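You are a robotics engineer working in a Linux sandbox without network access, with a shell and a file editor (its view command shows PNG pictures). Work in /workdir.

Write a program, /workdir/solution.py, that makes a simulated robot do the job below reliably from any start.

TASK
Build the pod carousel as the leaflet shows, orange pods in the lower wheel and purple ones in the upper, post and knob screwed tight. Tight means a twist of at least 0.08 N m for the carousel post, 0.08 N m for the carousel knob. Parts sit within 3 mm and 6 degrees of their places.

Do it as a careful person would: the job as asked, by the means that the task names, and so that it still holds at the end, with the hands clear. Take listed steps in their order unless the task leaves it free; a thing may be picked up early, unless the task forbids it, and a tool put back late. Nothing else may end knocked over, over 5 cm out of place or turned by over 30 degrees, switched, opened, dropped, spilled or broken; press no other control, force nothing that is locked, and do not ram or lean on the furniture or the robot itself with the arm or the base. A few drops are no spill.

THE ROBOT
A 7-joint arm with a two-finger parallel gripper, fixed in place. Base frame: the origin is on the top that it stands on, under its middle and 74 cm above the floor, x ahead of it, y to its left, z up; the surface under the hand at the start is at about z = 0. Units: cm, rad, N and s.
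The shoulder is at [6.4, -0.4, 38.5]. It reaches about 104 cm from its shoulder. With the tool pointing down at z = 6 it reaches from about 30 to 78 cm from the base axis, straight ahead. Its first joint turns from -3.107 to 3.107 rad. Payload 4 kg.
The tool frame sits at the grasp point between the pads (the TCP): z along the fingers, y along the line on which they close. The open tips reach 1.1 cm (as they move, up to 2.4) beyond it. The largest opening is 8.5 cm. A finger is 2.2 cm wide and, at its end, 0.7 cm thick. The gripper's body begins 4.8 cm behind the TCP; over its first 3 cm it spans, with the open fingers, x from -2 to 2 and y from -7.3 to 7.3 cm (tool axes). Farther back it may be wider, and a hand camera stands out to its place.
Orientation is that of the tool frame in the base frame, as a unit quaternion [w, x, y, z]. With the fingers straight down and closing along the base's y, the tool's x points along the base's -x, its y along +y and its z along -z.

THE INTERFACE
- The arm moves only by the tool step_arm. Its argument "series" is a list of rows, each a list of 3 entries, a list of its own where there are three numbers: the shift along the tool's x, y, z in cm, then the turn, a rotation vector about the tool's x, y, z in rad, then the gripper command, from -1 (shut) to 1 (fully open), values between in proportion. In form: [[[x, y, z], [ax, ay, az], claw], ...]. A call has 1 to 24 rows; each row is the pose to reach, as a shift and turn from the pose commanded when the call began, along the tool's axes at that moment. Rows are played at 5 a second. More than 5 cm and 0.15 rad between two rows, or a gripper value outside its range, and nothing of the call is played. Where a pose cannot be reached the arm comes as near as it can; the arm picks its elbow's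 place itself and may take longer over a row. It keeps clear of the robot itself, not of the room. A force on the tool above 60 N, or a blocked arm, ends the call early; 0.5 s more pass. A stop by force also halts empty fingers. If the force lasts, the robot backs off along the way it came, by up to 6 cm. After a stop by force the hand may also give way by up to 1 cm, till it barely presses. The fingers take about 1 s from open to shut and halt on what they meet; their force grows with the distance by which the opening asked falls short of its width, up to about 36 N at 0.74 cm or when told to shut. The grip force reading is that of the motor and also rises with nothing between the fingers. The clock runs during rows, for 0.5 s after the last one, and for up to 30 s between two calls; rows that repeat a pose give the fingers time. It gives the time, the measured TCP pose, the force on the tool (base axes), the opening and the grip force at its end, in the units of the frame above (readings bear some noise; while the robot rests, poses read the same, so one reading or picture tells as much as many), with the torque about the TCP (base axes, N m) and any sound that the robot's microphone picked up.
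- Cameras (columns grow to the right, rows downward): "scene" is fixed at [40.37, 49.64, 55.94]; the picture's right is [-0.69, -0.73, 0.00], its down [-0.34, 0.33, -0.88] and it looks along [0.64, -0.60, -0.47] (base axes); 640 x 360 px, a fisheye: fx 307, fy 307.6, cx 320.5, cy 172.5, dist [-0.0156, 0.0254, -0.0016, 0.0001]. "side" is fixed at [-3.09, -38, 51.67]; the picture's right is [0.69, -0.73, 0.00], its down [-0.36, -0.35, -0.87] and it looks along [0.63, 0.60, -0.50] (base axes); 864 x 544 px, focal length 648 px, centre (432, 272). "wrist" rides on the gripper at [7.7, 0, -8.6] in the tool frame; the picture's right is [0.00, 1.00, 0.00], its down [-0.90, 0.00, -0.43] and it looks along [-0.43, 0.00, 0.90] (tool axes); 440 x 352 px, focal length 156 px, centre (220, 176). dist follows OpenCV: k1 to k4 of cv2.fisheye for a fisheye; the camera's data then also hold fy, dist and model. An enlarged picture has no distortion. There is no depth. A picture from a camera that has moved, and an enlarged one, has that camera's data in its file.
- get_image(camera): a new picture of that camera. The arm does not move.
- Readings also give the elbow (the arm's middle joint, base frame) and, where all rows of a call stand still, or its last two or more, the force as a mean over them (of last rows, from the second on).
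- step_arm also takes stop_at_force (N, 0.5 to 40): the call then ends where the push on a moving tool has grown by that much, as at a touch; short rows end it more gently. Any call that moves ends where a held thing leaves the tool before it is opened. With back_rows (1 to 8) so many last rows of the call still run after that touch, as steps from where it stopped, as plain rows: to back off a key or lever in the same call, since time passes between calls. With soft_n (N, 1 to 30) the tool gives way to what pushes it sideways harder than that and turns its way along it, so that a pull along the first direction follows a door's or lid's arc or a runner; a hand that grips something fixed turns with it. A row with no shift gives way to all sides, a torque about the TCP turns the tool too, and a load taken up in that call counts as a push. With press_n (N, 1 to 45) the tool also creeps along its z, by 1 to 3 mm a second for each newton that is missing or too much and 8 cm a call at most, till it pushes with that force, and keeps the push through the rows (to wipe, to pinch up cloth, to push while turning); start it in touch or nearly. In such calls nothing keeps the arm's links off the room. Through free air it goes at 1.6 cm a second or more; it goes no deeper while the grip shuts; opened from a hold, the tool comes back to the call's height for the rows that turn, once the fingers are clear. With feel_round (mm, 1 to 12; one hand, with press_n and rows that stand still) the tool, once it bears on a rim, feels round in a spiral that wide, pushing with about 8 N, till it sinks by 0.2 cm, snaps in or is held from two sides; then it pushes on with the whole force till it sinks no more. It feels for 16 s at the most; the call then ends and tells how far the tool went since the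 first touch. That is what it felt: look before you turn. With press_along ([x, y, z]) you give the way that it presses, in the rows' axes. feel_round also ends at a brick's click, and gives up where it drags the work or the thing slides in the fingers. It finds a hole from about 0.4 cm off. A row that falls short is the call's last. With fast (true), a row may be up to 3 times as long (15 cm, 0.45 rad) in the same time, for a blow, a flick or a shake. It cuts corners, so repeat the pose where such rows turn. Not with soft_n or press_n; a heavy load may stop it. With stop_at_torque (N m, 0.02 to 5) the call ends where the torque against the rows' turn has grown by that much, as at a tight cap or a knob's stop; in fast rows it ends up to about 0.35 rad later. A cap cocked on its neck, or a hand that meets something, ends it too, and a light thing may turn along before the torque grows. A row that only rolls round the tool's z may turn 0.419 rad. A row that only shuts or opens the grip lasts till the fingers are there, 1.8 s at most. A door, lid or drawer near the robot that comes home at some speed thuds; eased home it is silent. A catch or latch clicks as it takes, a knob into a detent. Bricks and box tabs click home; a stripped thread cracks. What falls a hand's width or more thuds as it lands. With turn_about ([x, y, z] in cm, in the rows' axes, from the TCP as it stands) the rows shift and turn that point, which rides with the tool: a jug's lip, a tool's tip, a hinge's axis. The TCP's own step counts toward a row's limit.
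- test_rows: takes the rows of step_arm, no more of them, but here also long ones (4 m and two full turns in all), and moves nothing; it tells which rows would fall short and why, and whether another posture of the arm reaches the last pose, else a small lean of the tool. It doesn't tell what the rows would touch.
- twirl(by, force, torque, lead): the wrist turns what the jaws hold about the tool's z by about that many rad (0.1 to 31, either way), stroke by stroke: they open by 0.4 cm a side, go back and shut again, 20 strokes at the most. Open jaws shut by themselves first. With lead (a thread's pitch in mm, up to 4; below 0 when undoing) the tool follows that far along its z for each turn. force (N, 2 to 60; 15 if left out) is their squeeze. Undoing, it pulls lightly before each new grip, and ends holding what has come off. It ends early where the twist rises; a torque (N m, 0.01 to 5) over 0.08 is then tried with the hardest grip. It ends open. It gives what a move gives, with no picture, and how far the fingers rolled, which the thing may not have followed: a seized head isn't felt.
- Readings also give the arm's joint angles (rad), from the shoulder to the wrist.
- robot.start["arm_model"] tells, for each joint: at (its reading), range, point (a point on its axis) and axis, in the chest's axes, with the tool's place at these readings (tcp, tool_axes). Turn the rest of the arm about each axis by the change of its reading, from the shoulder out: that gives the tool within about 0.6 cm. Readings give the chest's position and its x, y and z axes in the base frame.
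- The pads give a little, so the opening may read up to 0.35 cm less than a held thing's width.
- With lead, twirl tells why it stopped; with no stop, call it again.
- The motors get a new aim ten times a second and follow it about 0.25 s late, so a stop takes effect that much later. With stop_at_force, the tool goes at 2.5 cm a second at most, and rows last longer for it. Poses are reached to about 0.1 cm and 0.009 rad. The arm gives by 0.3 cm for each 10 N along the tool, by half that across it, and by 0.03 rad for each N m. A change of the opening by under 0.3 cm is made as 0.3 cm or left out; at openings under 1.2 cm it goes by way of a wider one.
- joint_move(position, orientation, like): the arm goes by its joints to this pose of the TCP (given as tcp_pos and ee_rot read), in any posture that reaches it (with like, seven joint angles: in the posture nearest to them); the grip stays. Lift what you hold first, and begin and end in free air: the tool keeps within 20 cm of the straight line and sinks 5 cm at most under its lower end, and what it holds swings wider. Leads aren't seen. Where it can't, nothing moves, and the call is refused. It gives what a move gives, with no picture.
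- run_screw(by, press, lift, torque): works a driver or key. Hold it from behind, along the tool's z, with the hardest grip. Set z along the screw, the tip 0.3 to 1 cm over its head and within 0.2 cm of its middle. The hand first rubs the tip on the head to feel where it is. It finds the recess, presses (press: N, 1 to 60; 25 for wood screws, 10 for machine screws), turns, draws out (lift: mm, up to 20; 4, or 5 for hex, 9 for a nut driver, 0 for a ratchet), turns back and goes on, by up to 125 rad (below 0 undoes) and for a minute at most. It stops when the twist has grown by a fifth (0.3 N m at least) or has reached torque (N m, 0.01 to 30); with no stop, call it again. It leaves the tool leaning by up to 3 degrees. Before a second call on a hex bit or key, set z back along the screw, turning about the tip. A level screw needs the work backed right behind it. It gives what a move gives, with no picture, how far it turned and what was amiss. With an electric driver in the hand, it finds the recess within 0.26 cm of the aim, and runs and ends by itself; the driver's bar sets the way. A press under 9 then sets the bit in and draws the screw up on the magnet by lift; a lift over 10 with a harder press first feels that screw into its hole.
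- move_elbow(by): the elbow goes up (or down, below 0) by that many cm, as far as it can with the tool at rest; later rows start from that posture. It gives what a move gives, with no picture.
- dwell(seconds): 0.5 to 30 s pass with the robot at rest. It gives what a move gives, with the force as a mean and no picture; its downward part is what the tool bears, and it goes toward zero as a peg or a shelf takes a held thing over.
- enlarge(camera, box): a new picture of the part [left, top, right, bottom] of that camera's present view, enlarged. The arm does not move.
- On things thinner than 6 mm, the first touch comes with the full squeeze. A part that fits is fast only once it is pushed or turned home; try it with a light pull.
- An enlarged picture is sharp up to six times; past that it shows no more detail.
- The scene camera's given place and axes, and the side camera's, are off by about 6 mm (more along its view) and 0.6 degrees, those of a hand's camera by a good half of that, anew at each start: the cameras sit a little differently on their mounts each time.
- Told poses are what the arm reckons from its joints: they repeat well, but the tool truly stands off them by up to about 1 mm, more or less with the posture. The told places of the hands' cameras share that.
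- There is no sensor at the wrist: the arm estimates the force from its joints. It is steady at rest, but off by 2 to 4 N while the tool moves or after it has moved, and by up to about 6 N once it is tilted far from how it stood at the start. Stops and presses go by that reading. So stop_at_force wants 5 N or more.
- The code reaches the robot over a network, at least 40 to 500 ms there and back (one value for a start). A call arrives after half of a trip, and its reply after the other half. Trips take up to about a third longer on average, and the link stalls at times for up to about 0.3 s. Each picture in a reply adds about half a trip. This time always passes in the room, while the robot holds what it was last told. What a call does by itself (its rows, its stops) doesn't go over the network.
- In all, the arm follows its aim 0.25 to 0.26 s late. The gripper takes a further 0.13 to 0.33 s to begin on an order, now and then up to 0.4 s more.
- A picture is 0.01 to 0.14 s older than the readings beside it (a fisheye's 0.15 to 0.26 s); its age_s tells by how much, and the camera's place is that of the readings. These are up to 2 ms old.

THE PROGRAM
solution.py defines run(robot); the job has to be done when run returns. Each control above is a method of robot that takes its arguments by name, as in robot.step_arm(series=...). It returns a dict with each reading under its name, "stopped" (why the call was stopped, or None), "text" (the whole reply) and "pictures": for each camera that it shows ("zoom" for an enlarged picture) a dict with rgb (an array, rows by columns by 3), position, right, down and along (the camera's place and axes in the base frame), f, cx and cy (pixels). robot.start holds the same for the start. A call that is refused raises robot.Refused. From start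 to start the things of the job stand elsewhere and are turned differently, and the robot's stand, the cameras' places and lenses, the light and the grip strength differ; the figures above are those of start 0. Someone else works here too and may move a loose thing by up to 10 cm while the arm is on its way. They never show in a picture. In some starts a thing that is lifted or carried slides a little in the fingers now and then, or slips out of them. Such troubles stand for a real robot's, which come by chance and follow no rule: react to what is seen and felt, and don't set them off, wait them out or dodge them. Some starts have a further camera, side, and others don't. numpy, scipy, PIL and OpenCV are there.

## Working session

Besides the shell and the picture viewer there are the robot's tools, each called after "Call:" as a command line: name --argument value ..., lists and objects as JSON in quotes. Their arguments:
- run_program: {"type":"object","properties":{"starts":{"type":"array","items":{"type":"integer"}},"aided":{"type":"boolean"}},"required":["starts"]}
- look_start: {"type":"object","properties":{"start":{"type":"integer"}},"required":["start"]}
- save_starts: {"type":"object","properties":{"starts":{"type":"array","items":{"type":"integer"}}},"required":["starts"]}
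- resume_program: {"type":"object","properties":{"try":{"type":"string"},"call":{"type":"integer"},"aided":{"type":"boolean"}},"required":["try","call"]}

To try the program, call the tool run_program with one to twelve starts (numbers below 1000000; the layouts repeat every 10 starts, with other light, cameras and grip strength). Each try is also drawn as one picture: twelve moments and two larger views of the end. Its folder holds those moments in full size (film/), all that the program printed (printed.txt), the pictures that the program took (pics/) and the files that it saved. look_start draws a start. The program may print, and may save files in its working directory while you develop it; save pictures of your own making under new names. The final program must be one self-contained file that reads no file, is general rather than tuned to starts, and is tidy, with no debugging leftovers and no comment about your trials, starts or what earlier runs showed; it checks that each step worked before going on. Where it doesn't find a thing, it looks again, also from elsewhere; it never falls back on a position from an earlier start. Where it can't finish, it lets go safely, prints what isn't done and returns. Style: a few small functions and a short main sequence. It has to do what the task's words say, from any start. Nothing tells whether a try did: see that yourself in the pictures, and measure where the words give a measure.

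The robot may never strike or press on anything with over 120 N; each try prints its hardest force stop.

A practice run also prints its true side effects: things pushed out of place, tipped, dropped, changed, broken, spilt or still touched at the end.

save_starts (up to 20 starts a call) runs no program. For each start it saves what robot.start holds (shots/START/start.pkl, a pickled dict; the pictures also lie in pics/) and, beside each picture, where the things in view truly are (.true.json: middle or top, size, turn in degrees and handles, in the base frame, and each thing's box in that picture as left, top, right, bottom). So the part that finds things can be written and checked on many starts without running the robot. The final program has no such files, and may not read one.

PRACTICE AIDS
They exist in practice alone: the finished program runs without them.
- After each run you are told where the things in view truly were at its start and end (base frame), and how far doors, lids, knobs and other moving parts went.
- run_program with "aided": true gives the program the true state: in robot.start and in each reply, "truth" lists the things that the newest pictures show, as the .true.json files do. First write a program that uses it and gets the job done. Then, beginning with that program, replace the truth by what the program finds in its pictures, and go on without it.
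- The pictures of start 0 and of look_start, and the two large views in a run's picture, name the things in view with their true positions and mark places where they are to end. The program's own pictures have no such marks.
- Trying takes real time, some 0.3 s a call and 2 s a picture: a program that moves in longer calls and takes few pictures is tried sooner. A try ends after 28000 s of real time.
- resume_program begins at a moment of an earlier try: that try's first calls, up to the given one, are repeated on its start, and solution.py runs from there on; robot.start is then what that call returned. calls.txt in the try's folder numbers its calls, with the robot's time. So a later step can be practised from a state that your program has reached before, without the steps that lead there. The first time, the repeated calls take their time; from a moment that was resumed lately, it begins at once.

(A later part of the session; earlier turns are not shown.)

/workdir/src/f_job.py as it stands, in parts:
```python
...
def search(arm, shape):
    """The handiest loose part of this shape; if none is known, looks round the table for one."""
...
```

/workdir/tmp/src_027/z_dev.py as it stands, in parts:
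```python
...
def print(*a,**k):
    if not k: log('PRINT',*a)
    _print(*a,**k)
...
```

Call:
run_program --starts '[210,213,224,155,158,106,108,211,212,217,219,101]' --aided true

```text
start 210: the program ran to its end; ended at 1338 s after 534 calls; force stops 0; side effects: none; picture: runs/033_start210/film.png
truly, at the start (base frame, cm): carousel foot middle [52.9, 17.2, 1.4], turned -134.0 degrees; brass bearing middle [62.6, 43.4, 0.6], turned 23.0 degrees; spacer sleeve middle [55.5, -16.4, 2.2], turned 103.0 degrees; pod wheel middle [74.3, 18.4, 1.2], turned -90.0 degrees; hazelnut coffee pod middle [86.8, 36.0, 2.2], turned 4.0 degrees; hazelnut coffee pod middle [74.7, 50.1, 2.2], turned 119.0 degrees; hazelnut coffee pod middle [67.1, 37.2, 2.2], turned -85.0 degrees; hazelnut coffee pod middle [50.5, 35.8, 2.2], turned 111.0 degrees; pod wheel middle [58.0, 2.1, 1.2], turned -90.0 degrees; espresso coffee pod middle [35.3, 1.3, 2.2], turned -113.0 degrees; espresso coffee pod middle [48.5, -12.1, 2.2], turned -151.0 degrees; espresso coffee pod middle [25.0, 25.5, 2.2], turned -85.0 degrees; espresso coffee pod middle [30.3, -9.3, 2.2], turned 129.0 degrees; carousel post middle [35.7, 19.5, 1.1], turned -82.0 degrees; carousel knob middle [61.6, 27.5, 1.5], turned -74.0 degrees
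truly, at the end (base frame, cm): carousel foot middle [52.9, 17.1, 1.4], turned -141.0 degrees; brass bearing middle [52.9, 17.0, 3.8], turned -47.0 degrees; spacer sleeve middle [52.9, 17.1, 9.0], turned 90.0 degrees; pod wheel middle [52.9, 17.1, 12.4], turned -75.0 degrees; hazelnut coffee pod middle [51.5, 22.3, 7.0], turned -102.0 degrees; hazelnut coffee pod middle [54.4, 11.7, 7.0], turned -115.0 degrees; hazelnut coffee pod middle [58.3, 18.5, 7.0], turned 95.0 degrees; hazelnut coffee pod middle [47.6, 15.5, 7.0], turned 83.0 degrees; pod wheel middle [52.9, 17.1, 5.6], turned 105.0 degrees; espresso coffee pod middle [47.7, 15.6, 13.8], turned -156.0 degrees; espresso coffee pod middle [54.4, 11.8, 13.8], turned -168.0 degrees; espresso coffee pod middle [51.4, 22.4, 13.8], turned -68.0 degrees; espresso coffee pod middle [58.3, 18.5, 13.8], turned 20.0 degrees; carousel post middle [52.9, 17.1, 8.4], turned -50.0 degrees; carousel knob middle [52.9, 17.1, 16.3], turned 98.0 degrees; carousel leaflet middle [79.6, -3.2, 13.3], turned -135.0 degrees
Trying again: the post left the fingers
Trying again: the orange pod left the fingers
calls 534 pics 130 time 1338.1 cpu 138

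start 213: the program ran to its end; ended at 1116 s after 449 calls; force stops 0; side effects: none; picture: runs/033_start213/film.png
truly, at the start (base frame, cm): carousel foot middle [52.0, 20.8, 1.4], turned -132.0 degrees; brass bearing middle [49.7, 49.3, 0.6], turned -158.0 degrees; spacer sleeve middle [33.5, -10.2, 2.2], turned -44.0 degrees; pod wheel middle [67.2, 18.4, 1.2], turned -90.0 degrees; hazelnut coffee pod middle [90.3, 27.7, 2.2], turned 166.0 degrees; hazelnut coffee pod middle [80.9, 35.0, 2.2], turned -22.0 degrees; hazelnut coffee pod middle [38.6, 29.1, 2.2], turned 80.0 degrees; hazelnut coffee pod middle [72.9, 37.3, 2.2], turned 139.0 degrees; pod wheel middle [44.5, -1.1, 1.2], turned 39.0 degrees; espresso coffee pod middle [29.7, 24.6, 2.2], turned -115.0 degrees; espresso coffee pod middle [24.8, 15.0, 2.2], turned -45.0 degrees; espresso coffee pod middle [25.3, 2.4, 2.2], turned -27.0 degrees; espresso coffee pod middle [35.6, -17.7, 2.2], turned 88.0 degrees; carousel post middle [38.7, 13.2, 1.1], turned -21.0 degrees; carousel knob middle [61.1, 43.8, 1.5], turned -29.0 degrees; carousel leaflet middle [73.4, -4.3, 13.3], turned -135.0 degrees
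truly, at the end (base frame, cm): carousel foot middle [52.0, 20.8, 1.4], turned -146.0 degrees; brass bearing middle [52.1, 20.8, 3.8], turned 168.0 degrees; spacer sleeve middle [52.0, 20.8, 9.0], turned -27.0 degrees; pod wheel middle [52.1, 20.8, 12.4], turned -101.0 degrees; hazelnut coffee pod middle [57.2, 19.9, 7.0], turned -106.0 degrees; hazelnut coffee pod middle [51.0, 15.5, 7.0], turned 19.0 degrees; hazelnut coffee pod middle [46.7, 21.9, 7.0], turned 80.0 degrees; hazelnut coffee pod middle [53.1, 26.3, 7.0], turned -11.0 degrees; pod wheel middle [52.0, 20.9, 5.6], turned 79.0 degrees; espresso coffee pod middle [46.8, 21.8, 13.8], turned -108.0 degrees; espresso coffee pod middle [53.0, 26.2, 13.8], turned -10.0 degrees; espresso coffee pod middle [57.5, 19.9, 13.8], turned 45.0 degrees; espresso coffee pod middle [51.0, 15.6, 13.8], turned 72.0 degrees; carousel post middle [52.0, 20.8, 8.4], turned -88.0 degrees; carousel knob middle [52.0, 20.8, 16.3], turned 121.0 degrees; carousel leaflet middle [73.4, -4.3, 13.3], turned -135.0 degrees
calls 449 pics 110 time 1115.9 cpu 117

start 224: the program ran to its end; ended at 1371 s after 507 calls; force stops 0; side effects: none; picture: runs/033_start224/film.png
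truly, at the start (base frame, cm): carousel foot middle [39.7, -3.9, 1.4], turned -42.0 degrees; brass bearing middle [12.6, 30.9, 0.6], turned 110.0 degrees; spacer sleeve middle [70.3, -21.2, 2.2], turned -7.0 degrees; pod wheel middle [41.7, 14.1, 1.2], turned 0.0 degrees; hazelnut coffee pod middle [21.6, 0.7, 2.2], turned 99.0 degrees; hazelnut coffee pod middle [15.9, 16.4, 2.2], turned -19.0 degrees; hazelnut coffee pod middle [32.4, 31.2, 2.2], turned 163.0 degrees; hazelnut coffee pod middle [22.3, 24.5, 2.2], turned 41.0 degrees; pod wheel middle [58.0, -2.1, 1.2], turned 0.0 degrees; espresso coffee pod middle [65.1, -38.3, 2.2], turned -39.0 degrees; espresso coffee pod middle [44.4, -16.6, 2.2], turned -157.0 degrees; espresso coffee pod middle [46.2, -28.9, 2.2], turned 22.0 degrees; espresso coffee pod middle [36.2, -22.1, 2.2], turned 82.0 degrees; carousel post middle [24.5, -14.0, 1.1], turned -59.0 degrees; carousel knob middle [28.4, 4.6, 1.5], turned -121.0 degrees; thumb nut middle [71.4, -41.7, 0.7], turned 135.0 degrees
truly, at the end (base frame, cm): carousel foot middle [39.8, -3.9, 1.4], turned -55.0 degrees; brass bearing middle [39.8, -3.9, 3.8], turned 108.0 degrees; spacer sleeve middle [39.8, -3.9, 9.0], turned 51.0 degrees; pod wheel middle [39.8, -3.9, 5.6], turned -45.0 degrees; hazelnut coffee pod middle [36.0, -7.9, 7.0], turned -21.0 degrees; hazelnut coffee pod middle [35.8, -0.2, 7.0], turned 47.0 degrees; hazelnut coffee pod middle [43.7, -0.2, 7.0], turned 115.0 degrees; hazelnut coffee pod middle [43.8, -7.6, 7.0], turned -71.0 degrees; pod wheel middle [39.8, -3.9, 12.4], turned -134.0 degrees; espresso coffee pod middle [43.7, -7.8, 13.8], turned -25.0 degrees; espresso coffee pod middle [36.0, -8.0, 13.8], turned -169.0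 degrees; espresso coffee pod middle [43.6, 0.0, 13.8], turned 46.0 degrees; espresso coffee pod middle [35.9, -0.2, 13.8], turned 75.0 degrees; carousel post middle [39.8, -3.9, 8.4], turned -106.0 degrees; carousel knob middle [39.8, -3.9, 16.3], turned 63.0 degrees; carousel leaflet middle [63.9, 20.0, 13.3], turned -44.0 degrees
Trying again: no way to put the bearing down
calls 507 pics 127 time 1370.9 cpu 158

start 155: the program ran to its end; ended at 1216 s after 490 calls; force stops 0; side effects: none; picture: runs/033_start155/film.png
truly, at the start (base frame, cm): carousel foot middle [16.2, -51.3, 1.4], turned 127.0 degrees; brass bearing middle [38.3, -78.0, 0.6], turned -26.0 degrees; spacer sleeve middle [-14.7, -36.1, 2.2], turned -77.0 degrees; pod wheel middle [11.3, -67.2, 1.2], turned -180.0 degrees; hazelnut coffee pod middle [33.7, -54.1, 2.2], turned 84.0 degrees; hazelnut coffee pod middle [25.2, -40.9, 2.2], turned -30.0 degrees; hazelnut coffee pod middle [42.0, -57.8, 2.2], turned -74.0 degrees; hazelnut coffee pod middle [46.7, -71.6, 2.2], turned -96.0 degrees; pod wheel middle [-3.5, -49.3, 1.2], turned 176.0 degrees; espresso coffee pod middle [12.1, -23.7, 2.2], turned -111.0 degrees; espresso coffee pod middle [-22.1, -43.4, 2.2], turned -97.0 degrees; espresso coffee pod middle [-11.2, -30.3, 2.2], turned 145.0 degrees; espresso coffee pod middle [7.1, -34.7, 2.2], turned 30.0 degrees; carousel post middle [-6.6, -22.1, 1.1], turned 108.0 degrees; carousel knob middle [28.4, -83.2, 1.5], turned 97.0 degrees; carousel leaflet middle [-10.3, -73.5, 13.3], turned 135.0 degrees
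truly, at the end (base frame, cm): carousel foot middle [16.3, -51.3, 1.4], turned 115.0 degrees; brass bearing middle [16.3, -51.4, 3.8], turned 49.0 degrees; spacer sleeve middle [16.3, -51.4, 9.0], turned -55.0 degrees; pod wheel middle [16.3, -51.4, 12.4], turned -167.0 degrees; hazelnut coffee pod middle [21.6, -50.2, 7.0], turned 55.0 degrees; hazelnut coffee pod middle [15.1, -46.1, 7.0], turned -2.0 degrees; hazelnut coffee pod middle [11.0, -52.6, 7.0], turned -94.0 degrees; hazelnut coffee pod middle [17.5, -56.6, 7.0], turned 138.0 degrees; pod wheel middle [16.3, -51.4, 5.6], turned -167.0 degrees; espresso coffee pod middle [17.6, -56.7, 13.8], turned -87.0 degrees; espresso coffee pod middle [11.0, -52.7, 13.8], turned -74.0 degrees; espresso coffee pod middle [21.7, -50.2, 13.8], turned 89.0 degrees; espresso coffee pod middle [15.1, -46.0, 13.8], turned -18.0 degrees; carousel post middle [16.3, -51.3, 8.4], turned -175.0 degrees; carousel knob middle [16.3, -51.3, 16.3], turned 6.0 degrees; carousel leaflet middle [-10.3, -73.5, 13.3], turned 135.0 degrees
calls 490 pics 121 time 1216.4 cpu 125

start 158: the program ran to its end; ended at 1314 s after 538 calls; force stops 0; side effects: none; picture: runs/033_start158/film.png
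truly, at the start (base frame, cm): carousel foot middle [48.3, 18.2, 1.4], turned -127.0 degrees; brass bearing middle [62.8, 41.7, 0.6], turned -133.0 degrees; spacer sleeve middle [19.9, 10.9, 2.2], turned -113.0 degrees; pod wheel middle [69.0, 22.5, 1.2], turned -76.0 degrees; hazelnut coffee pod middle [34.3, 16.4, 2.2], turned 136.0 degrees; hazelnut coffee pod middle [90.1, 28.2, 2.2], turned 120.0 degrees; hazelnut coffee pod middle [70.0, 34.1, 2.2], turned -137.0 degrees; hazelnut coffee pod middle [80.9, 32.5, 2.2], turned -121.0 degrees; pod wheel middle [50.9, 2.1, 1.2], turned -90.0 degrees; espresso coffee pod middle [23.8, 24.3, 2.2], turned -145.0 degrees; espresso coffee pod middle [34.1, -8.9, 2.2], turned 152.0 degrees; espresso coffee pod middle [41.0, 33.8, 2.2], turned -160.0 degrees; espresso coffee pod middle [31.0, -1.7, 2.2], turned 40.0 degrees; carousel post middle [28.0, 6.9, 1.1], turned -174.0 degrees; carousel knob middle [54.7, 31.4, 1.5], turned -65.0 degrees
truly, at the end (base frame, cm): carousel foot middle [48.3, 18.2, 1.4], turned -144.0 degrees; brass bearing middle [48.3, 18.2, 3.8], turned 155.0 degrees; spacer sleeve middle [48.4, 18.2, 9.0], turned -173.0 degrees; pod wheel middle [48.3, 18.2, 12.4], turned -61.0 degrees; hazelnut coffee pod middle [43.8, 15.5, 7.0], turned 107.0 degrees; hazelnut coffee pod middle [50.9, 13.4, 7.0], turned 172.0 degrees; hazelnut coffee pod middle [45.7, 23.1, 7.0], turned -169.0 degrees; hazelnut coffee pod middle [53.2, 20.9, 7.0], turned 75.0 degrees; pod wheel middle [48.4, 18.2, 5.6], turned -61.0 degrees; espresso coffee pod middle [43.6, 15.6, 13.8], turned -137.0 degrees; espresso coffee pod middle [51.0, 13.6, 13.8], turned 75.0 degrees; espresso coffee pod middle [45.6, 23.2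, 13.8], turned 100.0 degrees; espresso coffee pod middle [53.2, 21.0, 13.8], turned 74.0 degrees; carousel post middle [48.3, 18.2, 8.4], turned 84.0 degrees; carousel knob middle [48.3, 18.2, 16.3], turned 85.0 degrees; carousel leaflet middle [71.2, -5.8, 13.3], turned -134.0 degrees
Trying again: the purple pod left the fingers
Trying again: the purple pod left the fingers
calls 538 pics 139 time 1313.7 cpu 152

start 106: the program ran to its end; ended at 1351 s after 523 calls; force stops 0; side effects: none; picture: runs/033_start106/film.png
truly, at the start (base frame, cm): carousel foot middle [52.3, 11.2, 1.4], turned -129.0 degrees; spacer sleeve middle [30.4, 11.5, 2.2], turned 61.0 degrees; pod wheel middle [67.2, 11.3, 1.2], turned -90.0 degrees; hazelnut coffee pod middle [48.6, 45.6, 2.2], turned 2.0 degrees; hazelnut coffee pod middle [86.5, 30.8, 2.2], turned 171.0 degrees; hazelnut coffee pod middle [56.9, 25.9, 2.2], turned -92.0 degrees; hazelnut coffee pod middle [63.0, 47.8, 2.2], turned 79.0 degrees; pod wheel middle [50.9, -5.0, 1.2], turned -90.0 degrees; espresso coffee pod middle [34.1, 17.7, 2.2], turned -88.0 degrees; espresso coffee pod middle [27.4, -17.1, 2.2], turned -117.0 degrees; espresso coffee pod middle [38.5, -19.9, 2.2], turned -148.0 degrees; espresso coffee pod middle [34.8, -11.8, 2.2], turned 160.0 degrees; carousel post middle [31.9, -1.0, 1.1], turned 57.0 degrees; carousel knob middle [43.0, 27.8, 1.5], turned 22.0 degrees
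truly, at the end (base frame, cm): carousel foot middle [52.3, 11.2, 1.4], turned -138.0 degrees; brass bearing middle [52.3, 11.2, 3.8], turned 31.0 degrees; spacer sleeve middle [52.2, 11.2, 9.0], turned 111.0 degrees; pod wheel middle [52.3, 11.2, 12.4], turned -136.0 degrees; hazelnut coffee pod middle [48.5, 7.3, 7.0], turned -68.0 degrees; hazelnut coffee pod middle [56.3, 7.2, 7.0], turned -102.0 degrees; hazelnut coffee pod middle [48.6, 15.0, 7.0], turned 96.0 degrees; hazelnut coffee pod middle [56.3, 15.0, 7.0], turned -71.0 degrees; pod wheel middle [52.3, 11.2, 5.6], turned -46.0 degrees; espresso coffee pod middle [48.6, 15.1, 13.8], turned -68.0 degrees; espresso coffee pod middle [56.2, 15.0, 13.8], turned -57.0 degrees; espresso coffee pod middle [48.4, 7.4, 13.8], turned -119.0 degrees; espresso coffee pod middle [56.3, 7.4, 13.8], turned 102.0 degrees; carousel post middle [52.3, 11.2, 8.4], turned 95.0 degrees; carousel knob middle [52.3, 11.2, 16.3], turned -104.0 degrees
calls 523 pics 139 time 1351.2 cpu 149

start 108: the program ran to its end; ended at 1799 s after 648 calls; force stops 0; side effects: none; picture: runs/033_start108/film.png
truly, at the start (base frame, cm): carousel foot middle [48.3, 18.2, 1.4], turned -127.0 degrees; brass bearing middle [62.8, 41.7, 0.6], turned -133.0 degrees; spacer sleeve middle [19.9, 10.9, 2.2], turned -113.0 degrees; pod wheel middle [69.0, 22.5, 1.2], turned -76.0 degrees; hazelnut coffee pod middle [34.3, 16.4, 2.2], turned 136.0 degrees; hazelnut coffee pod middle [90.1, 28.2, 2.2], turned 120.0 degrees; hazelnut coffee pod middle [70.0, 34.1, 2.2], turned -137.0 degrees; hazelnut coffee pod middle [80.9, 32.5, 2.2], turned -121.0 degrees; pod wheel middle [50.9, 2.1, 1.2], turned -90.0 degrees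; espresso coffee pod middle [23.8, 24.3, 2.2], turned -145.0 degrees; espresso coffee pod middle [34.1, -8.9, 2.2], turned 152.0 degrees; espresso coffee pod middle [41.0, 33.8, 2.2], turned -160.0 degrees; espresso coffee pod middle [31.0, -1.7, 2.2], turned 40.0 degrees; carousel post middle [28.0, 6.9, 1.1], turned -174.0 degrees; carousel knob middle [54.7, 31.4, 1.5], turned -65.0 degrees; carousel leaflet middle [71.2, -5.8, 13.3], turned -134.0 degrees
truly, at the end (base frame, cm): carousel foot middle [48.3, 18.2, 1.4], turned -137.0 degrees; brass bearing middle [48.3, 18.2, 3.8], turned 171.0 degrees; spacer sleeve middle [48.3, 18.2, 9.0], turned -69.0 degrees; pod wheel middle [48.3, 18.2, 12.4], turned -136.0 degrees; hazelnut coffee pod middle [44.3, 14.3, 7.0], turned 159.0 degrees; hazelnut coffee pod middle [52.3, 22.0, 7.0], turned 29.0 degrees; hazelnut coffee pod middle [44.5, 22.1, 7.0], turned -71.0 degrees; hazelnut coffee pod middle [52.2, 14.2, 7.0], turned -65.0 degrees; pod wheel middle [48.3, 18.2, 5.6], turned -46.0 degrees; espresso coffee pod middle [44.4, 14.3, 13.8], turned -119.0 degrees; espresso coffee pod middle [44.6, 22.0, 13.8], turned -135.0 degrees; espresso coffee pod middle [52.3, 22.0, 13.8], turned 178.0 degrees; espresso coffee pod middle [52.1, 14.3, 13.8], turned 41.0 degrees; carousel post middle [48.3, 18.2, 8.4], turned 88.0 degrees; carousel knob middle [48.3, 18.2, 16.3], turned 88.0 degrees; carousel leaflet middle [71.2, -5.8, 13.3], turned -134.0 degrees
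Trying again: found no hold on the post
calls 648 pics 195 time 1799.0 cpu 278

start 211: the program ran to its end; ended at 1148 s after 444 calls; force stops 0; side effects: none; picture: runs/033_start211/film.png
truly, at the start (base frame, cm): carousel foot middle [51.3, 12.0, 1.4], turned -141.0 degrees; brass bearing middle [78.1, 23.0, 0.6], turned -4.0 degrees; spacer sleeve middle [26.1, -8.9, 2.2], turned -101.0 degrees; pod wheel middle [67.2, 11.3, 1.2], turned -90.0 degrees; hazelnut coffee pod middle [80.3, 44.6, 2.2], turned -35.0 degrees; hazelnut coffee pod middle [47.6, 26.4, 2.2], turned -31.0 degrees; hazelnut coffee pod middle [47.4, 42.7, 2.2], turned -48.0 degrees; hazelnut coffee pod middle [62.1, 42.2, 2.2], turned 44.0 degrees; pod wheel middle [50.9, -5.0, 1.2], turned -90.0 degrees; espresso coffee pod middle [22.8, 19.1, 2.2], turned 87.0 degrees; espresso coffee pod middle [27.1, 3.2, 2.2], turned -122.0 degrees; espresso coffee pod middle [44.5, -23.1, 2.2], turned 160.0 degrees; espresso coffee pod middle [26.1, -20.2, 2.2], turned 141.0 degrees; carousel post middle [36.3, 21.4, 1.1], turned 175.0 degrees; carousel knob middle [60.5, 29.4, 1.5], turned 136.0 degrees; carousel leaflet middle [72.5, -10.3, 13.3], turned -135.0 degrees
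truly, at the end (base frame, cm): carousel foot middle [51.3, 12.1, 1.4], turned -162.0 degrees; brass bearing middle [51.3, 12.1, 3.8], turned -84.0 degrees; spacer sleeve middle [51.3, 12.1, 9.0], turned -53.0 degrees; pod wheel middle [51.3, 12.1, 12.4], turned -166.0 degrees; hazelnut coffee pod middle [56.6, 13.3, 7.0], turned -161.0 degrees; hazelnut coffee pod middle [45.9, 10.7, 7.0], turned -97.0 degrees; hazelnut coffee pod middle [50.0, 17.4, 7.0], turned -51.0 degrees; hazelnut coffee pod middle [52.6, 6.7, 7.0], turned 35.0 degrees; pod wheel middle [51.3, 12.0, 5.6], turned -76.0 degrees; espresso coffee pod middle [50.0, 17.3, 13.8], turned 129.0 degrees; espresso coffee pod middle [56.6, 13.4, 13.8], turned -67.0 degrees; espresso coffee pod middle [52.7, 6.8, 13.8], turned -156.0 degrees; espresso coffee pod middle [46.0, 10.7, 13.8], turned 125.0 degrees; carousel post middle [51.3, 12.1, 8.4], turned -126.0 degrees; carousel knob middle [51.3, 12.1, 16.3], turned 91.0 degrees; carousel leaflet middle [72.5, -10.3, 13.3], turned -135.0 degrees
calls 444 pics 110 time 1147.6 cpu 102

start 212: the program ran to its end; ended at 1360 s after 531 calls; force stops 0; side effects: none; picture: runs/033_start212/film.png
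truly, at the start (base frame, cm): carousel foot middle [52.8, 22.6, 1.4], turned -133.0 degrees; brass bearing middle [74.1, 46.9, 0.6], turned -169.0 degrees; spacer sleeve middle [37.9, 16.2, 2.2], turned 26.0 degrees; pod wheel middle [70.7, 21.9, 1.2], turned -90.0 degrees; hazelnut coffee pod middle [59.9, 34.5, 2.2], turned -168.0 degrees; hazelnut coffee pod middle [51.7, 39.6, 2.2], turned -140.0 degrees; hazelnut coffee pod middle [86.0, 43.8, 2.2], turned -154.0 degrees; hazelnut coffee pod middle [63.1, 50.3, 2.2], turned 164.0 degrees; pod wheel middle [53.5, 4.9, 1.2], turned -98.0 degrees; espresso coffee pod middle [30.7, 22.6, 2.2], turned 89.0 degrees; espresso coffee pod middle [52.0, -16.5, 2.2], turned -122.0 degrees; espresso coffee pod middle [36.2, 29.0, 2.2], turned 13.0 degrees; espresso coffee pod middle [26.7, 11.4, 2.2], turned 157.0 degrees; carousel post middle [34.9, -7.9, 1.1], turned -123.0 degrees; carousel knob middle [45.0, 34.1, 1.5], turned 151.0 degrees; carousel leaflet middle [76.1, 0.3, 13.3], turned -135.0 degrees
truly, at the end (base frame, cm): carousel foot middle [52.7, 22.5, 1.4], turned -158.0 degrees; brass bearing middle [52.8, 22.5, 3.8], turned -128.0 degrees; spacer sleeve middle [52.8, 22.5, 9.0], turned 55.0 degrees; pod wheel middle [52.7, 22.5, 12.4], turned -94.0 degrees; hazelnut coffee pod middle [52.4, 16.9, 7.0], turned 132.0 degrees; hazelnut coffee pod middle [47.3, 22.8, 7.0], turned 106.0 degrees; hazelnut coffee pod middle [53.1, 28.0, 7.0], turned 87.0 degrees; hazelnut coffee pod middle [58.3, 22.1, 7.0], turned -129.0 degrees; pod wheel middle [52.7, 22.5, 5.6], turned -93.0 degrees; espresso coffee pod middle [53.1, 27.9, 13.8], turned 120.0 degrees; espresso coffee pod middle [52.3, 17.0, 13.8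], turned -82.0 degrees; espresso coffee pod middle [47.2, 22.8, 13.8], turned -7.0 degrees; espresso coffee pod middle [58.2, 22.1, 13.8], turned 76.0 degrees; carousel post middle [52.7, 22.5, 8.4], turned -176.0 degrees; carousel knob middle [52.7, 22.5, 16.3], turned 68.0 degrees
Trying again: the post left the fingers
Trying again: the fingers missed the bearing
calls 531 pics 140 time 1360.0 cpu 179

start 217: the program ran to its end; ended at 1227 s after 455 calls; force stops 0; side effects: none; picture: runs/033_start217/film.png
truly, at the start (base frame, cm): carousel foot middle [52.5, 10.4, 1.4], turned -157.0 degrees; brass bearing middle [77.0, 40.5, 0.6], turned 153.0 degrees; spacer sleeve middle [42.4, -19.6, 2.2], turned -13.0 degrees; pod wheel middle [67.2, 11.3, 1.2], turned -90.0 degrees; hazelnut coffee pod middle [72.8, 29.1, 2.2], turned 165.0 degrees; hazelnut coffee pod middle [57.7, 27.5, 2.2], turned 112.0 degrees; hazelnut coffee pod middle [85.0, 16.4, 2.2], turned -154.0 degrees; hazelnut coffee pod middle [61.4, 46.1, 2.2], turned -7.0 degrees; pod wheel middle [50.9, -5.0, 1.2], turned -90.0 degrees; espresso coffee pod middle [28.9, -4.2, 2.2], turned -32.0 degrees; espresso coffee pod middle [16.4, 6.9, 2.2], turned 114.0 degrees; espresso coffee pod middle [37.6, 20.2, 2.2], turned 124.0 degrees; espresso coffee pod middle [34.9, -16.0, 2.2], turned -156.0 degrees; carousel post middle [45.3, 39.4, 1.1], turned -60.0 degrees; carousel knob middle [46.2, 22.8, 1.5], turned -170.0 degrees
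truly, at the end (base frame, cm): carousel foot middle [52.5, 10.4, 1.4], turned -175.0 degrees; brass bearing middle [52.5, 10.3, 3.8], turned 80.0 degrees; spacer sleeve middle [52.6, 10.4, 9.0], turned -121.0 degrees; pod wheel middle [52.6, 10.4, 12.4], turned -152.0 degrees; hazelnut coffee pod middle [57.3, 13.0, 7.0], turned -43.0 degrees; hazelnut coffee pod middle [47.8, 7.9, 7.0], turned 74.0 degrees; hazelnut coffee pod middle [55.2, 5.5, 7.0], turned -81.0 degrees; hazelnut coffee pod middle [50.0, 15.2, 7.0], turned 32.0 degrees; pod wheel middle [52.6, 10.4, 5.6], turned -62.0 degrees; espresso coffee pod middle [55.2, 5.6, 13.8], turned -42.0 degrees; espresso coffee pod middle [57.4, 13.0, 13.8], turned -85.0 degrees; espresso coffee pod middle [50.0, 15.3, 13.8], turned 124.0 degrees; espresso coffee pod middle [47.8, 7.8, 13.8], turned -177.0 degrees; carousel post middle [52.5, 10.4, 8.4], turned -144.0 degrees; carousel knob middle [52.5, 10.4, 16.3], turned -102.0 degrees; carousel leaflet middle [72.3, -12.1, 13.3], turned -134.0 degrees
Trying again: the fingers missed the sleeve
calls 455 pics 111 time 1227.0 cpu 106

start 219: the program ran to its end; ended at 1227 s after 491 calls; force stops 0; side effects: none; picture: runs/033_start219/film.png
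truly, at the start (base frame, cm): carousel foot middle [42.4, -6.9, 1.4], turned -33.0 degrees; brass bearing middle [17.1, 21.8, 0.6], turned 60.0 degrees; spacer sleeve middle [50.0, -16.3, 2.2], turned 163.0 degrees; pod wheel middle [37.4, 15.5, 1.2], turned -61.0 degrees; hazelnut coffee pod middle [34.5, -17.9, 2.2], turned -160.0 degrees; hazelnut coffee pod middle [17.0, 1.3, 2.2], turned 128.0 degrees; hazelnut coffee pod middle [29.5, 34.9, 2.2], turned -40.0 degrees; hazelnut coffee pod middle [20.7, 9.3, 2.2], turned -129.0 degrees; pod wheel middle [62.2, -8.1, 1.2], turned 24.0 degrees; espresso coffee pod middle [51.9, -33.2, 2.2], turned -37.0 degrees; espresso coffee pod middle [45.0, -27.4, 2.2], turned 48.0 degrees; espresso coffee pod middle [64.8, -36.4, 2.2], turned -61.0 degrees; espresso coffee pod middle [79.3, -3.0, 2.2], turned 179.0 degrees; carousel post middle [24.6, -0.2, 1.1], turned 138.0 degrees; carousel knob middle [27.2, -9.9, 1.5], turned -44.0 degrees; thumb nut middle [75.7, -37.5, 0.7], turned 135.0 degrees
truly, at the end (base frame, cm): carousel foot middle [42.4, -6.9, 1.4], turned -43.0 degrees; brass bearing middle [42.4, -7.0, 3.8], turned -41.0 degrees; spacer sleeve middle [42.4, -7.0, 9.0], turned 149.0 degrees; pod wheel middle [42.4, -6.9, 12.4], turned -62.0 degrees; hazelnut coffee pod middle [37.6, -9.4, 7.0], turned 164.0 degrees; hazelnut coffee pod middle [39.8, -2.1, 7.0], turned 176.0 degrees; hazelnut coffee pod middle [47.3, -4.4, 7.0], turned -82.0 degrees; hazelnut coffee pod middle [45.1, -11.7, 7.0], turned 127.0 degrees; pod wheel middle [42.4, -6.9, 5.6], turned 28.0 degrees; espresso coffee pod middle [39.9, -2.1, 13.8], turned 9.0 degrees; espresso coffee pod middle [37.6, -9.5, 13.8], turned 95.0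 degrees; espresso coffee pod middle [47.3, -4.4, 13.8], turned -25.0 degrees; espresso coffee pod middle [45.0, -11.9, 13.8], turned -157.0 degrees; carousel post middle [42.4, -6.9, 8.4], turned 80.0 degrees; carousel knob middle [42.4, -6.9, 16.3], turned 68.0 degrees; carousel leaflet middle [64.6, 20.2, 13.3], turned -45.0 degrees
Trying again: the fingers missed the purple pod
calls 491 pics 120 time 1227.3 cpu 122

start 101: the program ran to its end; ended at 1296 s after 512 calls; force stops 0; side effects: none; picture: runs/033_start101/film.png
truly, at the start (base frame, cm): carousel foot middle [51.3, 12.0, 1.4], turned -141.0 degrees; brass bearing middle [78.1, 23.1, 0.6], turned -4.0 degrees; spacer sleeve middle [26.1, -8.9, 2.2], turned -101.0 degrees; pod wheel middle [67.2, 11.3, 1.2], turned -90.0 degrees; hazelnut coffee pod middle [80.3, 44.6, 2.2], turned -35.0 degrees; hazelnut coffee pod middle [47.6, 26.4, 2.2], turned -31.0 degrees; hazelnut coffee pod middle [47.4, 42.7, 2.2], turned -48.0 degrees; hazelnut coffee pod middle [62.1, 42.2, 2.2], turned 44.0 degrees; pod wheel middle [50.9, -4.9, 1.2], turned -90.0 degrees; espresso coffee pod middle [22.8, 19.1, 2.2], turned 87.0 degrees; espresso coffee pod middle [27.1, 3.2, 2.2], turned -122.0 degrees; espresso coffee pod middle [44.5, -23.1, 2.2], turned 160.0 degrees; espresso coffee pod middle [26.2, -20.2, 2.2], turned 141.0 degrees; carousel post middle [36.3, 21.4, 1.1], turned 175.0 degrees; carousel knob middle [60.5, 29.4, 1.5], turned 136.0 degrees
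truly, at the end (base frame, cm): carousel foot middle [51.2, 12.1, 1.4], turned -163.0 degrees; brass bearing middle [51.2, 12.1, 3.8], turned 34.0 degrees; spacer sleeve middle [51.2, 12.1, 9.0], turned 17.0 degrees; pod wheel middle [51.3, 12.1, 5.6], turned -138.0 degrees; hazelnut coffee pod middle [55.3, 15.6, 7.0], turned -138.0 degrees; hazelnut coffee pod middle [47.1, 8.4, 7.0], turned 89.0 degrees; hazelnut coffee pod middle [54.9, 8.2, 7.0], turned -106.0 degrees; hazelnut coffee pod middle [47.6, 16.1, 7.0], turned 166.0 degrees; pod wheel middle [51.3, 12.1, 12.4], turned -47.0 degrees; espresso coffee pod middle [47.6, 16.0, 13.8], turned 116.0 degrees; espresso coffee pod middle [55.2, 15.7, 13.8], turned -70.0 degrees; espresso coffee pod middle [55.0, 8.0, 13.8], turned -154.0 degrees; espresso coffee pod middle [47.4, 8.6, 13.8], turned 87.0 degrees; carousel post middle [51.2, 12.1, 8.4], turned 71.0 degrees; carousel knob middle [51.2, 12.1, 16.3], turned 30.0 degrees; carousel leaflet middle [72.5, -10.3, 13.3], turned -135.0 degrees
Trying again: the post left the fingers
Trying again: the fingers missed the bearing
Trying again: the wheel left the fingers
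calls 512 pics 132 time 1296.0 cpu 138
```

```bash
cd /workdir; cat > tmp/t82.py <<'E'
import glob,re,sys
for f in sorted(glob.glob(f'runs/{sys.argv[1]}*/trace.txt')):
    out=[]
    for l in open(f):
        if m:=re.search(r'twirl by=(\S+) force=(\S+) torque=(\S+) lead=(\S+) .*? g \S+ (.*?) ?rolled (\S+) .*strokes: (\d+)',l):
            why=m[5]; w='R' if 'rose' in why else 'N' if 'nothing' in why else 'S' if 'slip' in why else '?'+why[:30] if why.strip() else ''
            out.append('[%s %.1f:%s%s]'%({'31':'run','0.45':'chk','-0.7':'undo','0.5':'ref'}[m[1]],float(m[6]),m[7],w))
        elif m:=re.search(r'YAW (after \S+|before 0.08) foot \S+ \S+ (\S+) post-foot (\S+) ?(?:knob-post (\S+))?',l):
            out.append('f%s p%s%s'%(m[2],m[3],' k'+m[4] if m[4] and D else ''))
        elif re.search(r'^\d+ \d+ +screw',l): D=len([o for o in out if o=='\n  ']); out.append('\n  ')
        elif 'FORCED' in l: out.append('FORCED')
    print(f[5:-10],*out)
E
python tmp/t82.py 033
```

```text
033_start101 
   [run 13.8:5] f-141 p165 FORCED [run 0.0:0N] f-141 p165 [run 10.9:6R] f-141 p253 f-141 p240 [chk 0.0:2R] f-141 p236 [undo -0.0:2R] f-141 p234 [ref 0.3:2R] f-144 p234 
   [run 13.8:5] f-144 p234 k308 [run 12.6:5] f-144 p234 k308 [run 11.9:6R] f-144 p234 k336 f-150 p234 k318 [chk 0.0:2R] f-155 p235 k320 [undo -0.0:2R] f-155 p234 k324 [ref 0.0:2R] f-163 p234 k319
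033_start106 
   [run 13.8:5] f-129 p163 [run 10.6:6R] f-129 p254 f-129 p241 [chk 0.0:2R] f-129 p241 [undo -0.0:2R] f-129 p241 [ref 0.5:1] f-129 p241 
   [run 15.7:6] f-129 p241 k337 FORCED [run 0.0:0N] f-129 p241 k337 [run 12.6:5] f-129 p241 k336 [run 8.9:5R] f-129 p241 k178 f-129 p234 k159 [chk 0.0:2R] f-131 p233 k160 [undo 0.0:2R] f-131 p233 k162 [ref 0.0:2R] f-138 p233 k161
033_start108 
   [run 16.9:6] f-127 p334 [run 7.4:5R] f-127 p237 f-127 p233 [chk 0.0:2R] f-127 p232 [undo -0.0:2R] f-127 p232 [ref 0.5:1] f-127 p232 
   [run 10.6:4] f-127 p232 k108 FORCED [run 0.0:0N] f-127 p232 k108 [run 13.8:5] f-127 p232 k38 [run 12.6:5] f-127 p232 k37 [run 0.2:2R] f-127 p232 k16 f-127 p225 k358 [chk 0.0:2R] f-131 p226 k0 [undo 0.0:2R] f-131 p225 k2 [ref 0.0:2R] f-137 p225 k0
033_start155 
   [run 14.8:5] f127 p304 [run 10.0:6R] f127 p90 f127 p77 [chk 0.0:2R] f127 p77 [undo -0.0:2R] f127 p77 [ref 0.5:1] f127 p77 
   [run 13.8:5] f127 p77 k110 [run 12.6:5] f127 p77 k112 [run 10.6:6R] f127 p77 k198 f127 p71 k178 [chk 0.0:2R] f122 p71 k180 [undo 0.0:2R] f122 p70 k184 [ref 0.0:2R] f115 p70 k181
033_start158 
   [run 14.0:5] f-127 p150 FORCED [run 0.0:0N] f-127 p150 [run 10.3:5R] f-127 p248 f-127 p236 [chk 0.0:2R] f-127 p235 [undo -0.0:2R] f-127 p237 [ref 0.0:2R] f-127 p229 
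   [run 18.0:6] f-127 p229 k242 [run 13.3:5] f-127 p229 k202 [run 9.4:6R] f-127 p229 k17 f-133 p228 k359 [chk 0.0:2R] f-138 p229 k2 [undo 0.0:2R] f-138 p229 k4 [ref 0.0:2R] f-144 p228 k1
033_start210 
   [run 13.6:5] f-134 p33 [run 11.2:6R] f-134 p106 f-134 p99 [chk 0.0:2R] f-134 p99 [undo -0.0:2R] f-134 p100 [ref 0.5:1] f-135 p99 
   [run 13.6:5] f-135 p99 k86 FORCED [run 0.0:0N] f-135 p99 k86 [run 13.6:5] f-135 p99 k26 [run 9.7:6R] f-135 p99 k165 f-135 p92 k147 [chk 0.0:2R] f-137 p93 k148 [undo 0.0:2R] f-137 p92 k150 [ref 0.0:2R] f-141 p91 k148
033_start211 
   [run 16.2:6] f-141 p186 FORCED [run 0.0:0N] f-141 p186 [run 7.9:5R] f-141 p57 f-142 p37 [chk 0.0:2R] f-144 p38 [undo 0.0:2R] f-144 p38 [ref 0.0:2R] f-147 p39 
   [run 10.6:4] f-147 p39 k325 [run 12.6:5] f-147 p39 k325 [run 12.6:5] f-147 p39 k325 [run 1.2:3R] f-147 p39 k234 f-151 p36 k216 [chk 0.0:2R] f-155 p37 k217 [undo 0.0:2R] f-155 p37 k219 [ref 0.0:2R] f-162 p36 k217
033_start212 
   [run 18.0:6] f-133 p30 [run 6.1:4R] f-133 p0 f-134 p342 [chk 0.0:2R] f-134 p344 [undo 0.0:2R] f-134 p345 [ref 0.0:2R] f-138 p342 
   [run 13.4:5] f-138 p342 k193 [run 12.6:5] f-138 p342 k193 [run 11.2:6R] f-138 p342 k261 f-144 p341 k243 [chk 0.0:2R] f-150 p342 k245 [undo -0.0:2R] f-150 p342 k247 [ref 0.0:2R] f-158 p342 k244
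033_start213 
   [run 14.8:5] f-132 p288 [run 9.3:5R] f-132 p76 f-132 p57 [chk 0.0:2R] f-132 p57 [undo 0.0:2R] f-132 p57 [ref 0.0:2R] f-132 p57 
   [run 11.0:5] f-132 p57 k286 FORCED [run 0.0:0N] f-132 p57 k286 [run 14.1:6] f-131 p57 k195 [run 11.9:6R] f-131 p57 k210 f-141 p57 k196 [chk 0.0:2R] f-146 p58 k198 [undo -0.7:1] f-146 p58 k237 [ref 0.5:1] f-146 p58 k209
033_start217 
   [run 15.9:6] f-156 p200 [run 8.8:5R] f-156 p45 f-158 p31 [chk 0.0:2R] f-158 p36 [undo -0.0:2R] f-158 p40 [ref 0.0:2R] f-158 p32 
   [run 14.7:5] f-158 p32 k281 [run 12.6:5] f-158 p32 k282 [run 9.7:6R] f-158 p32 k60 f-162 p30 k41 [chk 0.0:2R] f-168 p31 k44 [undo 0.0:2R] f-168 p31 k45 [ref 0.0:2R] f-175 p31 k42
033_start219 
   [run 14.0:5] f-33 p42 [run 10.6:6R] f-33 p137 f-33 p132 [chk 0.0:2R] f-33 p131 [undo -0.0:2R] f-33 p131 [ref 0.5:1] f-33 p131 
   [run 16.6:6] f-33 p131 k116 [run 12.6:5] f-33 p131 k113 [run 8.0:5R] f-33 p131 k5 f-33 p123 k347 [chk 0.0:2R] f-36 p123 k347 [undo 0.0:2R] f-36 p122 k350 [ref 0.0:2R] f-43 p123 k348
033_start224 
   [run 18.0:6] f-42 p0 [run 6.2:4R] f-42 p330 f-42 p316 [chk 0.0:2R] f-42 p316 [undo -0.0:2R] f-42 p316 [ref 0.5:2] f-42 p313 
   [run 10.8:4] f-42 p313 k268 FORCED [run 0.0:0N] f-42 p313 k268 [run 14.0:5] f-42 p313 k188 [run 12.0:6R] f-42 p313 k187 f-44 p309 k168 [chk 0.0:2R] f-48 p310 k169 [undo -0.0:2R] f-48 p310 k172 [ref 0.0:2R] f-55 p309 k169
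```

```bash
cd /workdir && grep -n -B22 -A14 "no way to put the bearing down" runs/033_start224/trace.txt | grep -v "measure" | head -60 | cut -c1-200
```

```text
197-124 434   = check_hold 0.38 pic40 hold [ 0.16 -0.06  2.41] axis [-0.42  0.   -0.91] err[-0.24 -0.08 -0.1 ] tilt 6/7
198-124 434   carousel_in_place
199-125 434   = carousel_in_place True pic41 m0.48 [39.79 -3.92] err[ 0.09 -0.02  0.  ] tilt 0/0
200-125 434   bring
201-126 437    . step_  p [40.52 -3.5  19.23] F [ 0.5 -0.6 -0.8] o 3.68 g 18.3 
202-126 437   = bring ([39.79 -3.92  3.25] yaw30 lean180, True) 
203-126 437   insert [39.79 -3.92  3.25] yaw30 lean180 [0. 0. 0.]
204-127 438    . step_  p [40.57 -3.56 18.06] F [-0.7 -0.1  0. ] o 3.68 g 17.8 
205-127 438    lower [39.79 -3.92  3.25] yaw30 lean180 -0.30 12
206-128 441     . step_ stop_at_force=12 p [40.38 -3.56 15.61] F [-2.8 -1.3  1.5] o 3.51 g 20.8 stopped in row 12: the force on the tool changed by as much as was asked; the commanded pose now lies on
207-128 441    = lower 9.60 
208-128 441    lower [39.58 -3.94  3.25] yaw30 lean180 -0.30 12
209-129 443     . step_ stop_at_force=12 p [40.37 -3.57 15.59] F [-3.1 -1.   1.2] o 3.51 g 20.4 stopped in row 3: the force on the tool changed by as much as was asked; the commanded pose now lies on 
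210-129 443    = lower 9.57 
211-130 444    . step_  p [40.61 -3.56 19.21] F [-0.1 -1.4 -2.4] o 3.51 g 20.2 
212-130 444   = insert False 
213-130 444   check_hold
215-131 444   = check_hold 0.46 pic42 hold [ 0.14 -0.1   2.35] axis [-0.23  0.   -0.97] err[-0.17 -0.09 -0.09] tilt 11/12
216-131 444   carousel_in_place
217-132 444   = carousel_in_place True pic43 m0.48 [39.79 -3.92] err[ 0.09 -0.02  0.  ] tilt 0/0
218-132 444   bring
219:132 444   !! bring Retry no way to put the bearing down
220:132 444  !! mount Retry no way to put the bearing down
221:132 444  PRINT Trying again: no way to put the bearing down
222-132 444  ======== advance 2 bearing cpu 75
223-132 444  check_hold
225-133 444  = check_hold 0.00 pic44 hold [ 0.14 -0.1   2.35] axis [-0.23  0.   -0.97] err[-0.17 -0.09 -0.19] tilt 11/12
226-133 444  set_aside
227-133 444   bring
228-134 448    . step_  p [40.56 -3.56 19.91] F [ 0.7 -0.8 -2. ] o 3.51 g 20.3 
229-135 451    . joint  p [ 55.88 -19.38  19.88] F [-0.7 -0.1  0.1] o 3.51 g 20.7 
230-135 451    check_hold
232-136 451    = check_hold 0.00 pic45 hold [ 0.14 -0.1   2.35] axis [-0.23  0.   -0.97] err[-0.18 -0.06 -0.15] tilt 0/0
233-137 459    . step_ stop_at_force=10 p [ 55.87 -19.31   5.32] F [-0.4 -0.7  1.1] o 3.51 g 21.0 
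234-137 459   = bring ([ 55.5 -19.5   0. ] yaw40 lean180, False) 
235-137 459   check_hold
```

```bash
cd /workdir && awk '/advance 1 post/{p=1} /advance 2 /{p=0} p' runs/033_start108/trace.txt | grep -v "measure\| \. \|YAW" | grep "= \|!!\|PRINT\|TRUTH\|====" | cut -c1-170 | head -90
```

```text
46 108  ======== advance 1 post cpu 23
46 108   = search <post [28.09  6.95  1.12] m0.50> 
46 108   = plan_grasp [29.1   7.05  2.88] yaw5 lean-20 o3.0 
51 130   = confirm <post [28.27  6.73  1.12] m0.37> pic25 m0.37 err[ 0.27 -0.17  0.02] tilt 94/94
51 130   = plan_grasp [29.28  6.82  2.88] yaw5 lean-20 o3.0 
51 130  = approach (<post [28.27  6.73  1.12] m0.37>, [29.28  6.82  2.88] yaw5 lean-20 o3.0) 
61 148    = check_hold 0.00 pic27 hold [-0.35  0.    1.97] axis [-0.91  0.    0.4 ] err[ 0.1  -0.09  0.1 ] tilt 94/94
62 163   = bring ([54.02 42.79  1.57] yaw-46 lean-86, False) 
63 163   = check_hold 0.00 pic28 hold [-0.35  0.    1.97] axis [-0.91  0.    0.4 ] err[ 0.17 -0.06  0.1 ] tilt 94/94
63 163   = bring ([54.02 42.79  1.57] yaw-46 lean-86, True) 
64 167    TRUTH carousel post [49.4, 47.6, 1.7] tilt 94 nearest known [28.0, 6.9, 1.1]
65 170    TRUTH carousel post [49.4, 47.6, 1.1] tilt 94 nearest known [49.4, 47.6, 1.7]
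65 170   = lower 0.05 
67 172  ======== advance 1 post cpu 40
67 172   = search <post [49.5  47.5   1.12] m0.50> 
67 172   = plan_grasp [49.41 47.59  2.87] yaw133 lean-30 o3.0 
72 184   = confirm <post [50.51 46.56  1.12] m0.33> pic30 m0.33 err[ 1.11 -1.04  0.02] tilt 94/94
72 184   = plan_grasp [50.6  46.47  2.87] yaw-46 lean-30 o3.0 
76 194   = confirm None pic32 m0.10 
79 197    = confirm None pic34 m0.04 
82 202    = confirm None pic36 m0.05 
137 317   = search <post [ 14.19 -31.43   1.12] m0.37> 
141 330    = confirm <post [ 15.47 -29.97   1.12] m0.34> pic70 m0.34 err[-33.93 -77.57   0.02] tilt 94/94
141 330   = examine <post [ 15.47 -29.97   1.12] m0.34> 
145 340    = confirm None pic72 m0.21 
148 352    = confirm None pic74 m0.22 
148 352   = search <post [ 18.84 -34.45   1.12] m0.35> 
148 352   = plan_pull [ 18.75 -34.61   2.78] yaw59 lean8 o8.0 from [ 16.25 -38.94   2.78] 
156 385   = confirm None pic76 m0.20 
162 412    = confirm None pic78 m0.22 
166 423    = confirm <post [ 19.23 -35.34   1.12] m0.36> pic80 m0.36 err[-30.17 -82.94   0.02] tilt 94/94
166 423   = examine <post [ 19.23 -35.34   1.12] m0.36> 
166 423   = plan_pull [ 19.1  -35.47   2.78] yaw45 lean8 o8.0 from [ 15.56 -39.01   2.78] 
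173 453   = confirm <post [ 19.59 -34.97   1.12] m0.36> pic82 m0.36 err[-29.81 -82.57   0.02] tilt 94/94
173 453   = plan_pull [ 19.5  -35.13   2.78] yaw59 lean8 o8.0 from [ 17.   -39.46   2.78] 
179 472   = confirm None pic84 m0.26 
186 504    = confirm None pic86 m0.18 
188 504    = confirm None pic88 m0.17 
198 530   = search <post [ 19.17 -34.11   1.12] m0.33> 
198 530   = plan_pull [ 19.07 -34.27   2.78] yaw59 lean8 o8.0 from [ 16.57 -38.6    2.78] 
205 557   = confirm <post [ 19.22 -35.33   1.12] m0.36> pic94 m0.36 err[-30.18 -82.93   0.02] tilt 94/94
205 557  !! approach Retry found no hold on the post
205 557  PRINT Trying again: found no hold on the post
205 557  ======== advance 1 post cpu 161
205 557   = search <post [ 19.22 -35.33   1.12] m0.36> 
205 557   = plan_pull [ 19.09 -35.46   2.78] yaw45 lean8 o8.0 from [ 15.55 -39.     2.78] 
211 572   = confirm <post [ 19.2  -35.34   1.12] m0.38> pic96 m0.38 err[-30.2  -82.94   0.02] tilt 94/94
211 572   = plan_pull [ 19.07 -35.47   2.78] yaw45 lean8 o8.0 from [ 15.54 -39.01   2.78] 
211 572  = approach (<post [ 19.2  -35.34   1.12] m0.38>, [ 19.07 -35.47   2.78] yaw45 lean8 o8.0 from [ 15.54 -39.01   2.78]) 
217 589  ======== advance 1 post cpu 164
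223 609  ======== advance 1 post cpu 170
223 609   = search <post [ 15.45 -38.69   1.12] m0.35> 
226 617    = confirm None pic100 m0.09 
230 629    = confirm None pic102 m0.25 
230 629   = search <post [ 14.53 -31.11   1.12] m0.33> 
235 654    = confirm None pic104 m0.23 
237 654    = confirm None pic106 m0.21 
244 682   = search <post [49.47 47.6   1.12] m0.56> 
244 682   = plan_grasp [47.16 49.97  2.78] yaw-45 lean40 o3.0 
248 691   = confirm <post [49.6  47.73  1.12] m0.39> pic110 m0.39 err[0.2  0.13 0.02] tilt 94/94
248 691   = plan_grasp [47.2  50.01  2.78] yaw-43 lean40 o3.0 
248 691  = approach (<post [49.6  47.73  1.12] m0.39>, [47.2  50.01  2.78] yaw-43 lean40 o3.0) 
257 714    = check_hold 0.00 pic111 hold [1.43 0.   3.44] axis [-0.81 -0.   -0.59] err[ 0.06  0.05 -0.  ] tilt 0/0
258 719   = bring ([48.5 40.5  0. ] yaw129 lean180, False) 
259 719   = check_hold 0.00 pic112 hold [1.43 0.   3.44] axis [-0.81 -0.   -0.59] err[ 0.09  0.05 -0.07] tilt 0/0
259 719   = bring ([48.5 40.5  0. ] yaw129 lean180, True) 
261 726   = lower -0.04 
263 728  ======== advance 1 post cpu 199
263 728   = search <post [48.5  40.5   6.55] m0.50> 
263 728   = plan_grasp [48.5  40.5  10.35] yaw84 lean0 o3.0 
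269 736   = confirm <post [48.5  40.56  6.55] m0.56> pic114 m0.56 err[0.   0.06 0.05] tilt 0/0
269 736   = plan_grasp [48.5  40.56 10.35] yaw81 lean0 o3.0 
269 736  = approach (<post [48.5  40.56  6.55] m0.56>, [48.5  40.56 10.35] yaw81 lean0 o3.0) 
277 749    = check_hold 0.00 pic115 hold [0.03 0.   3.84] axis [-0. -0. -1.] err[0.04 0.02 0.01] tilt 0/0
278 753   = bring ([48.41 18.2   1.85] yaw59 lean180, False) 
279 753   = check_hold 0.00 pic116 hold [0.03 0.   3.84] axis [-0. -0. -1.] err[ 0.1   0.09 -0.03] tilt 0/0
280 753   = carousel_in_place True pic117 m0.74 [48.41 18.2 ] err[ 0.11 -0.    0.  ] tilt 0/0
280 753   = bring ([48.41 18.2   1.85] yaw59 lean180, True) 
283 759    = lower 0.47 
283 759   = insert True 
297 930   = locate_carousel  pic118 m0.68 [48.4  18.17] err[ 0.1  -0.03  0.  ] tilt 0/0
```

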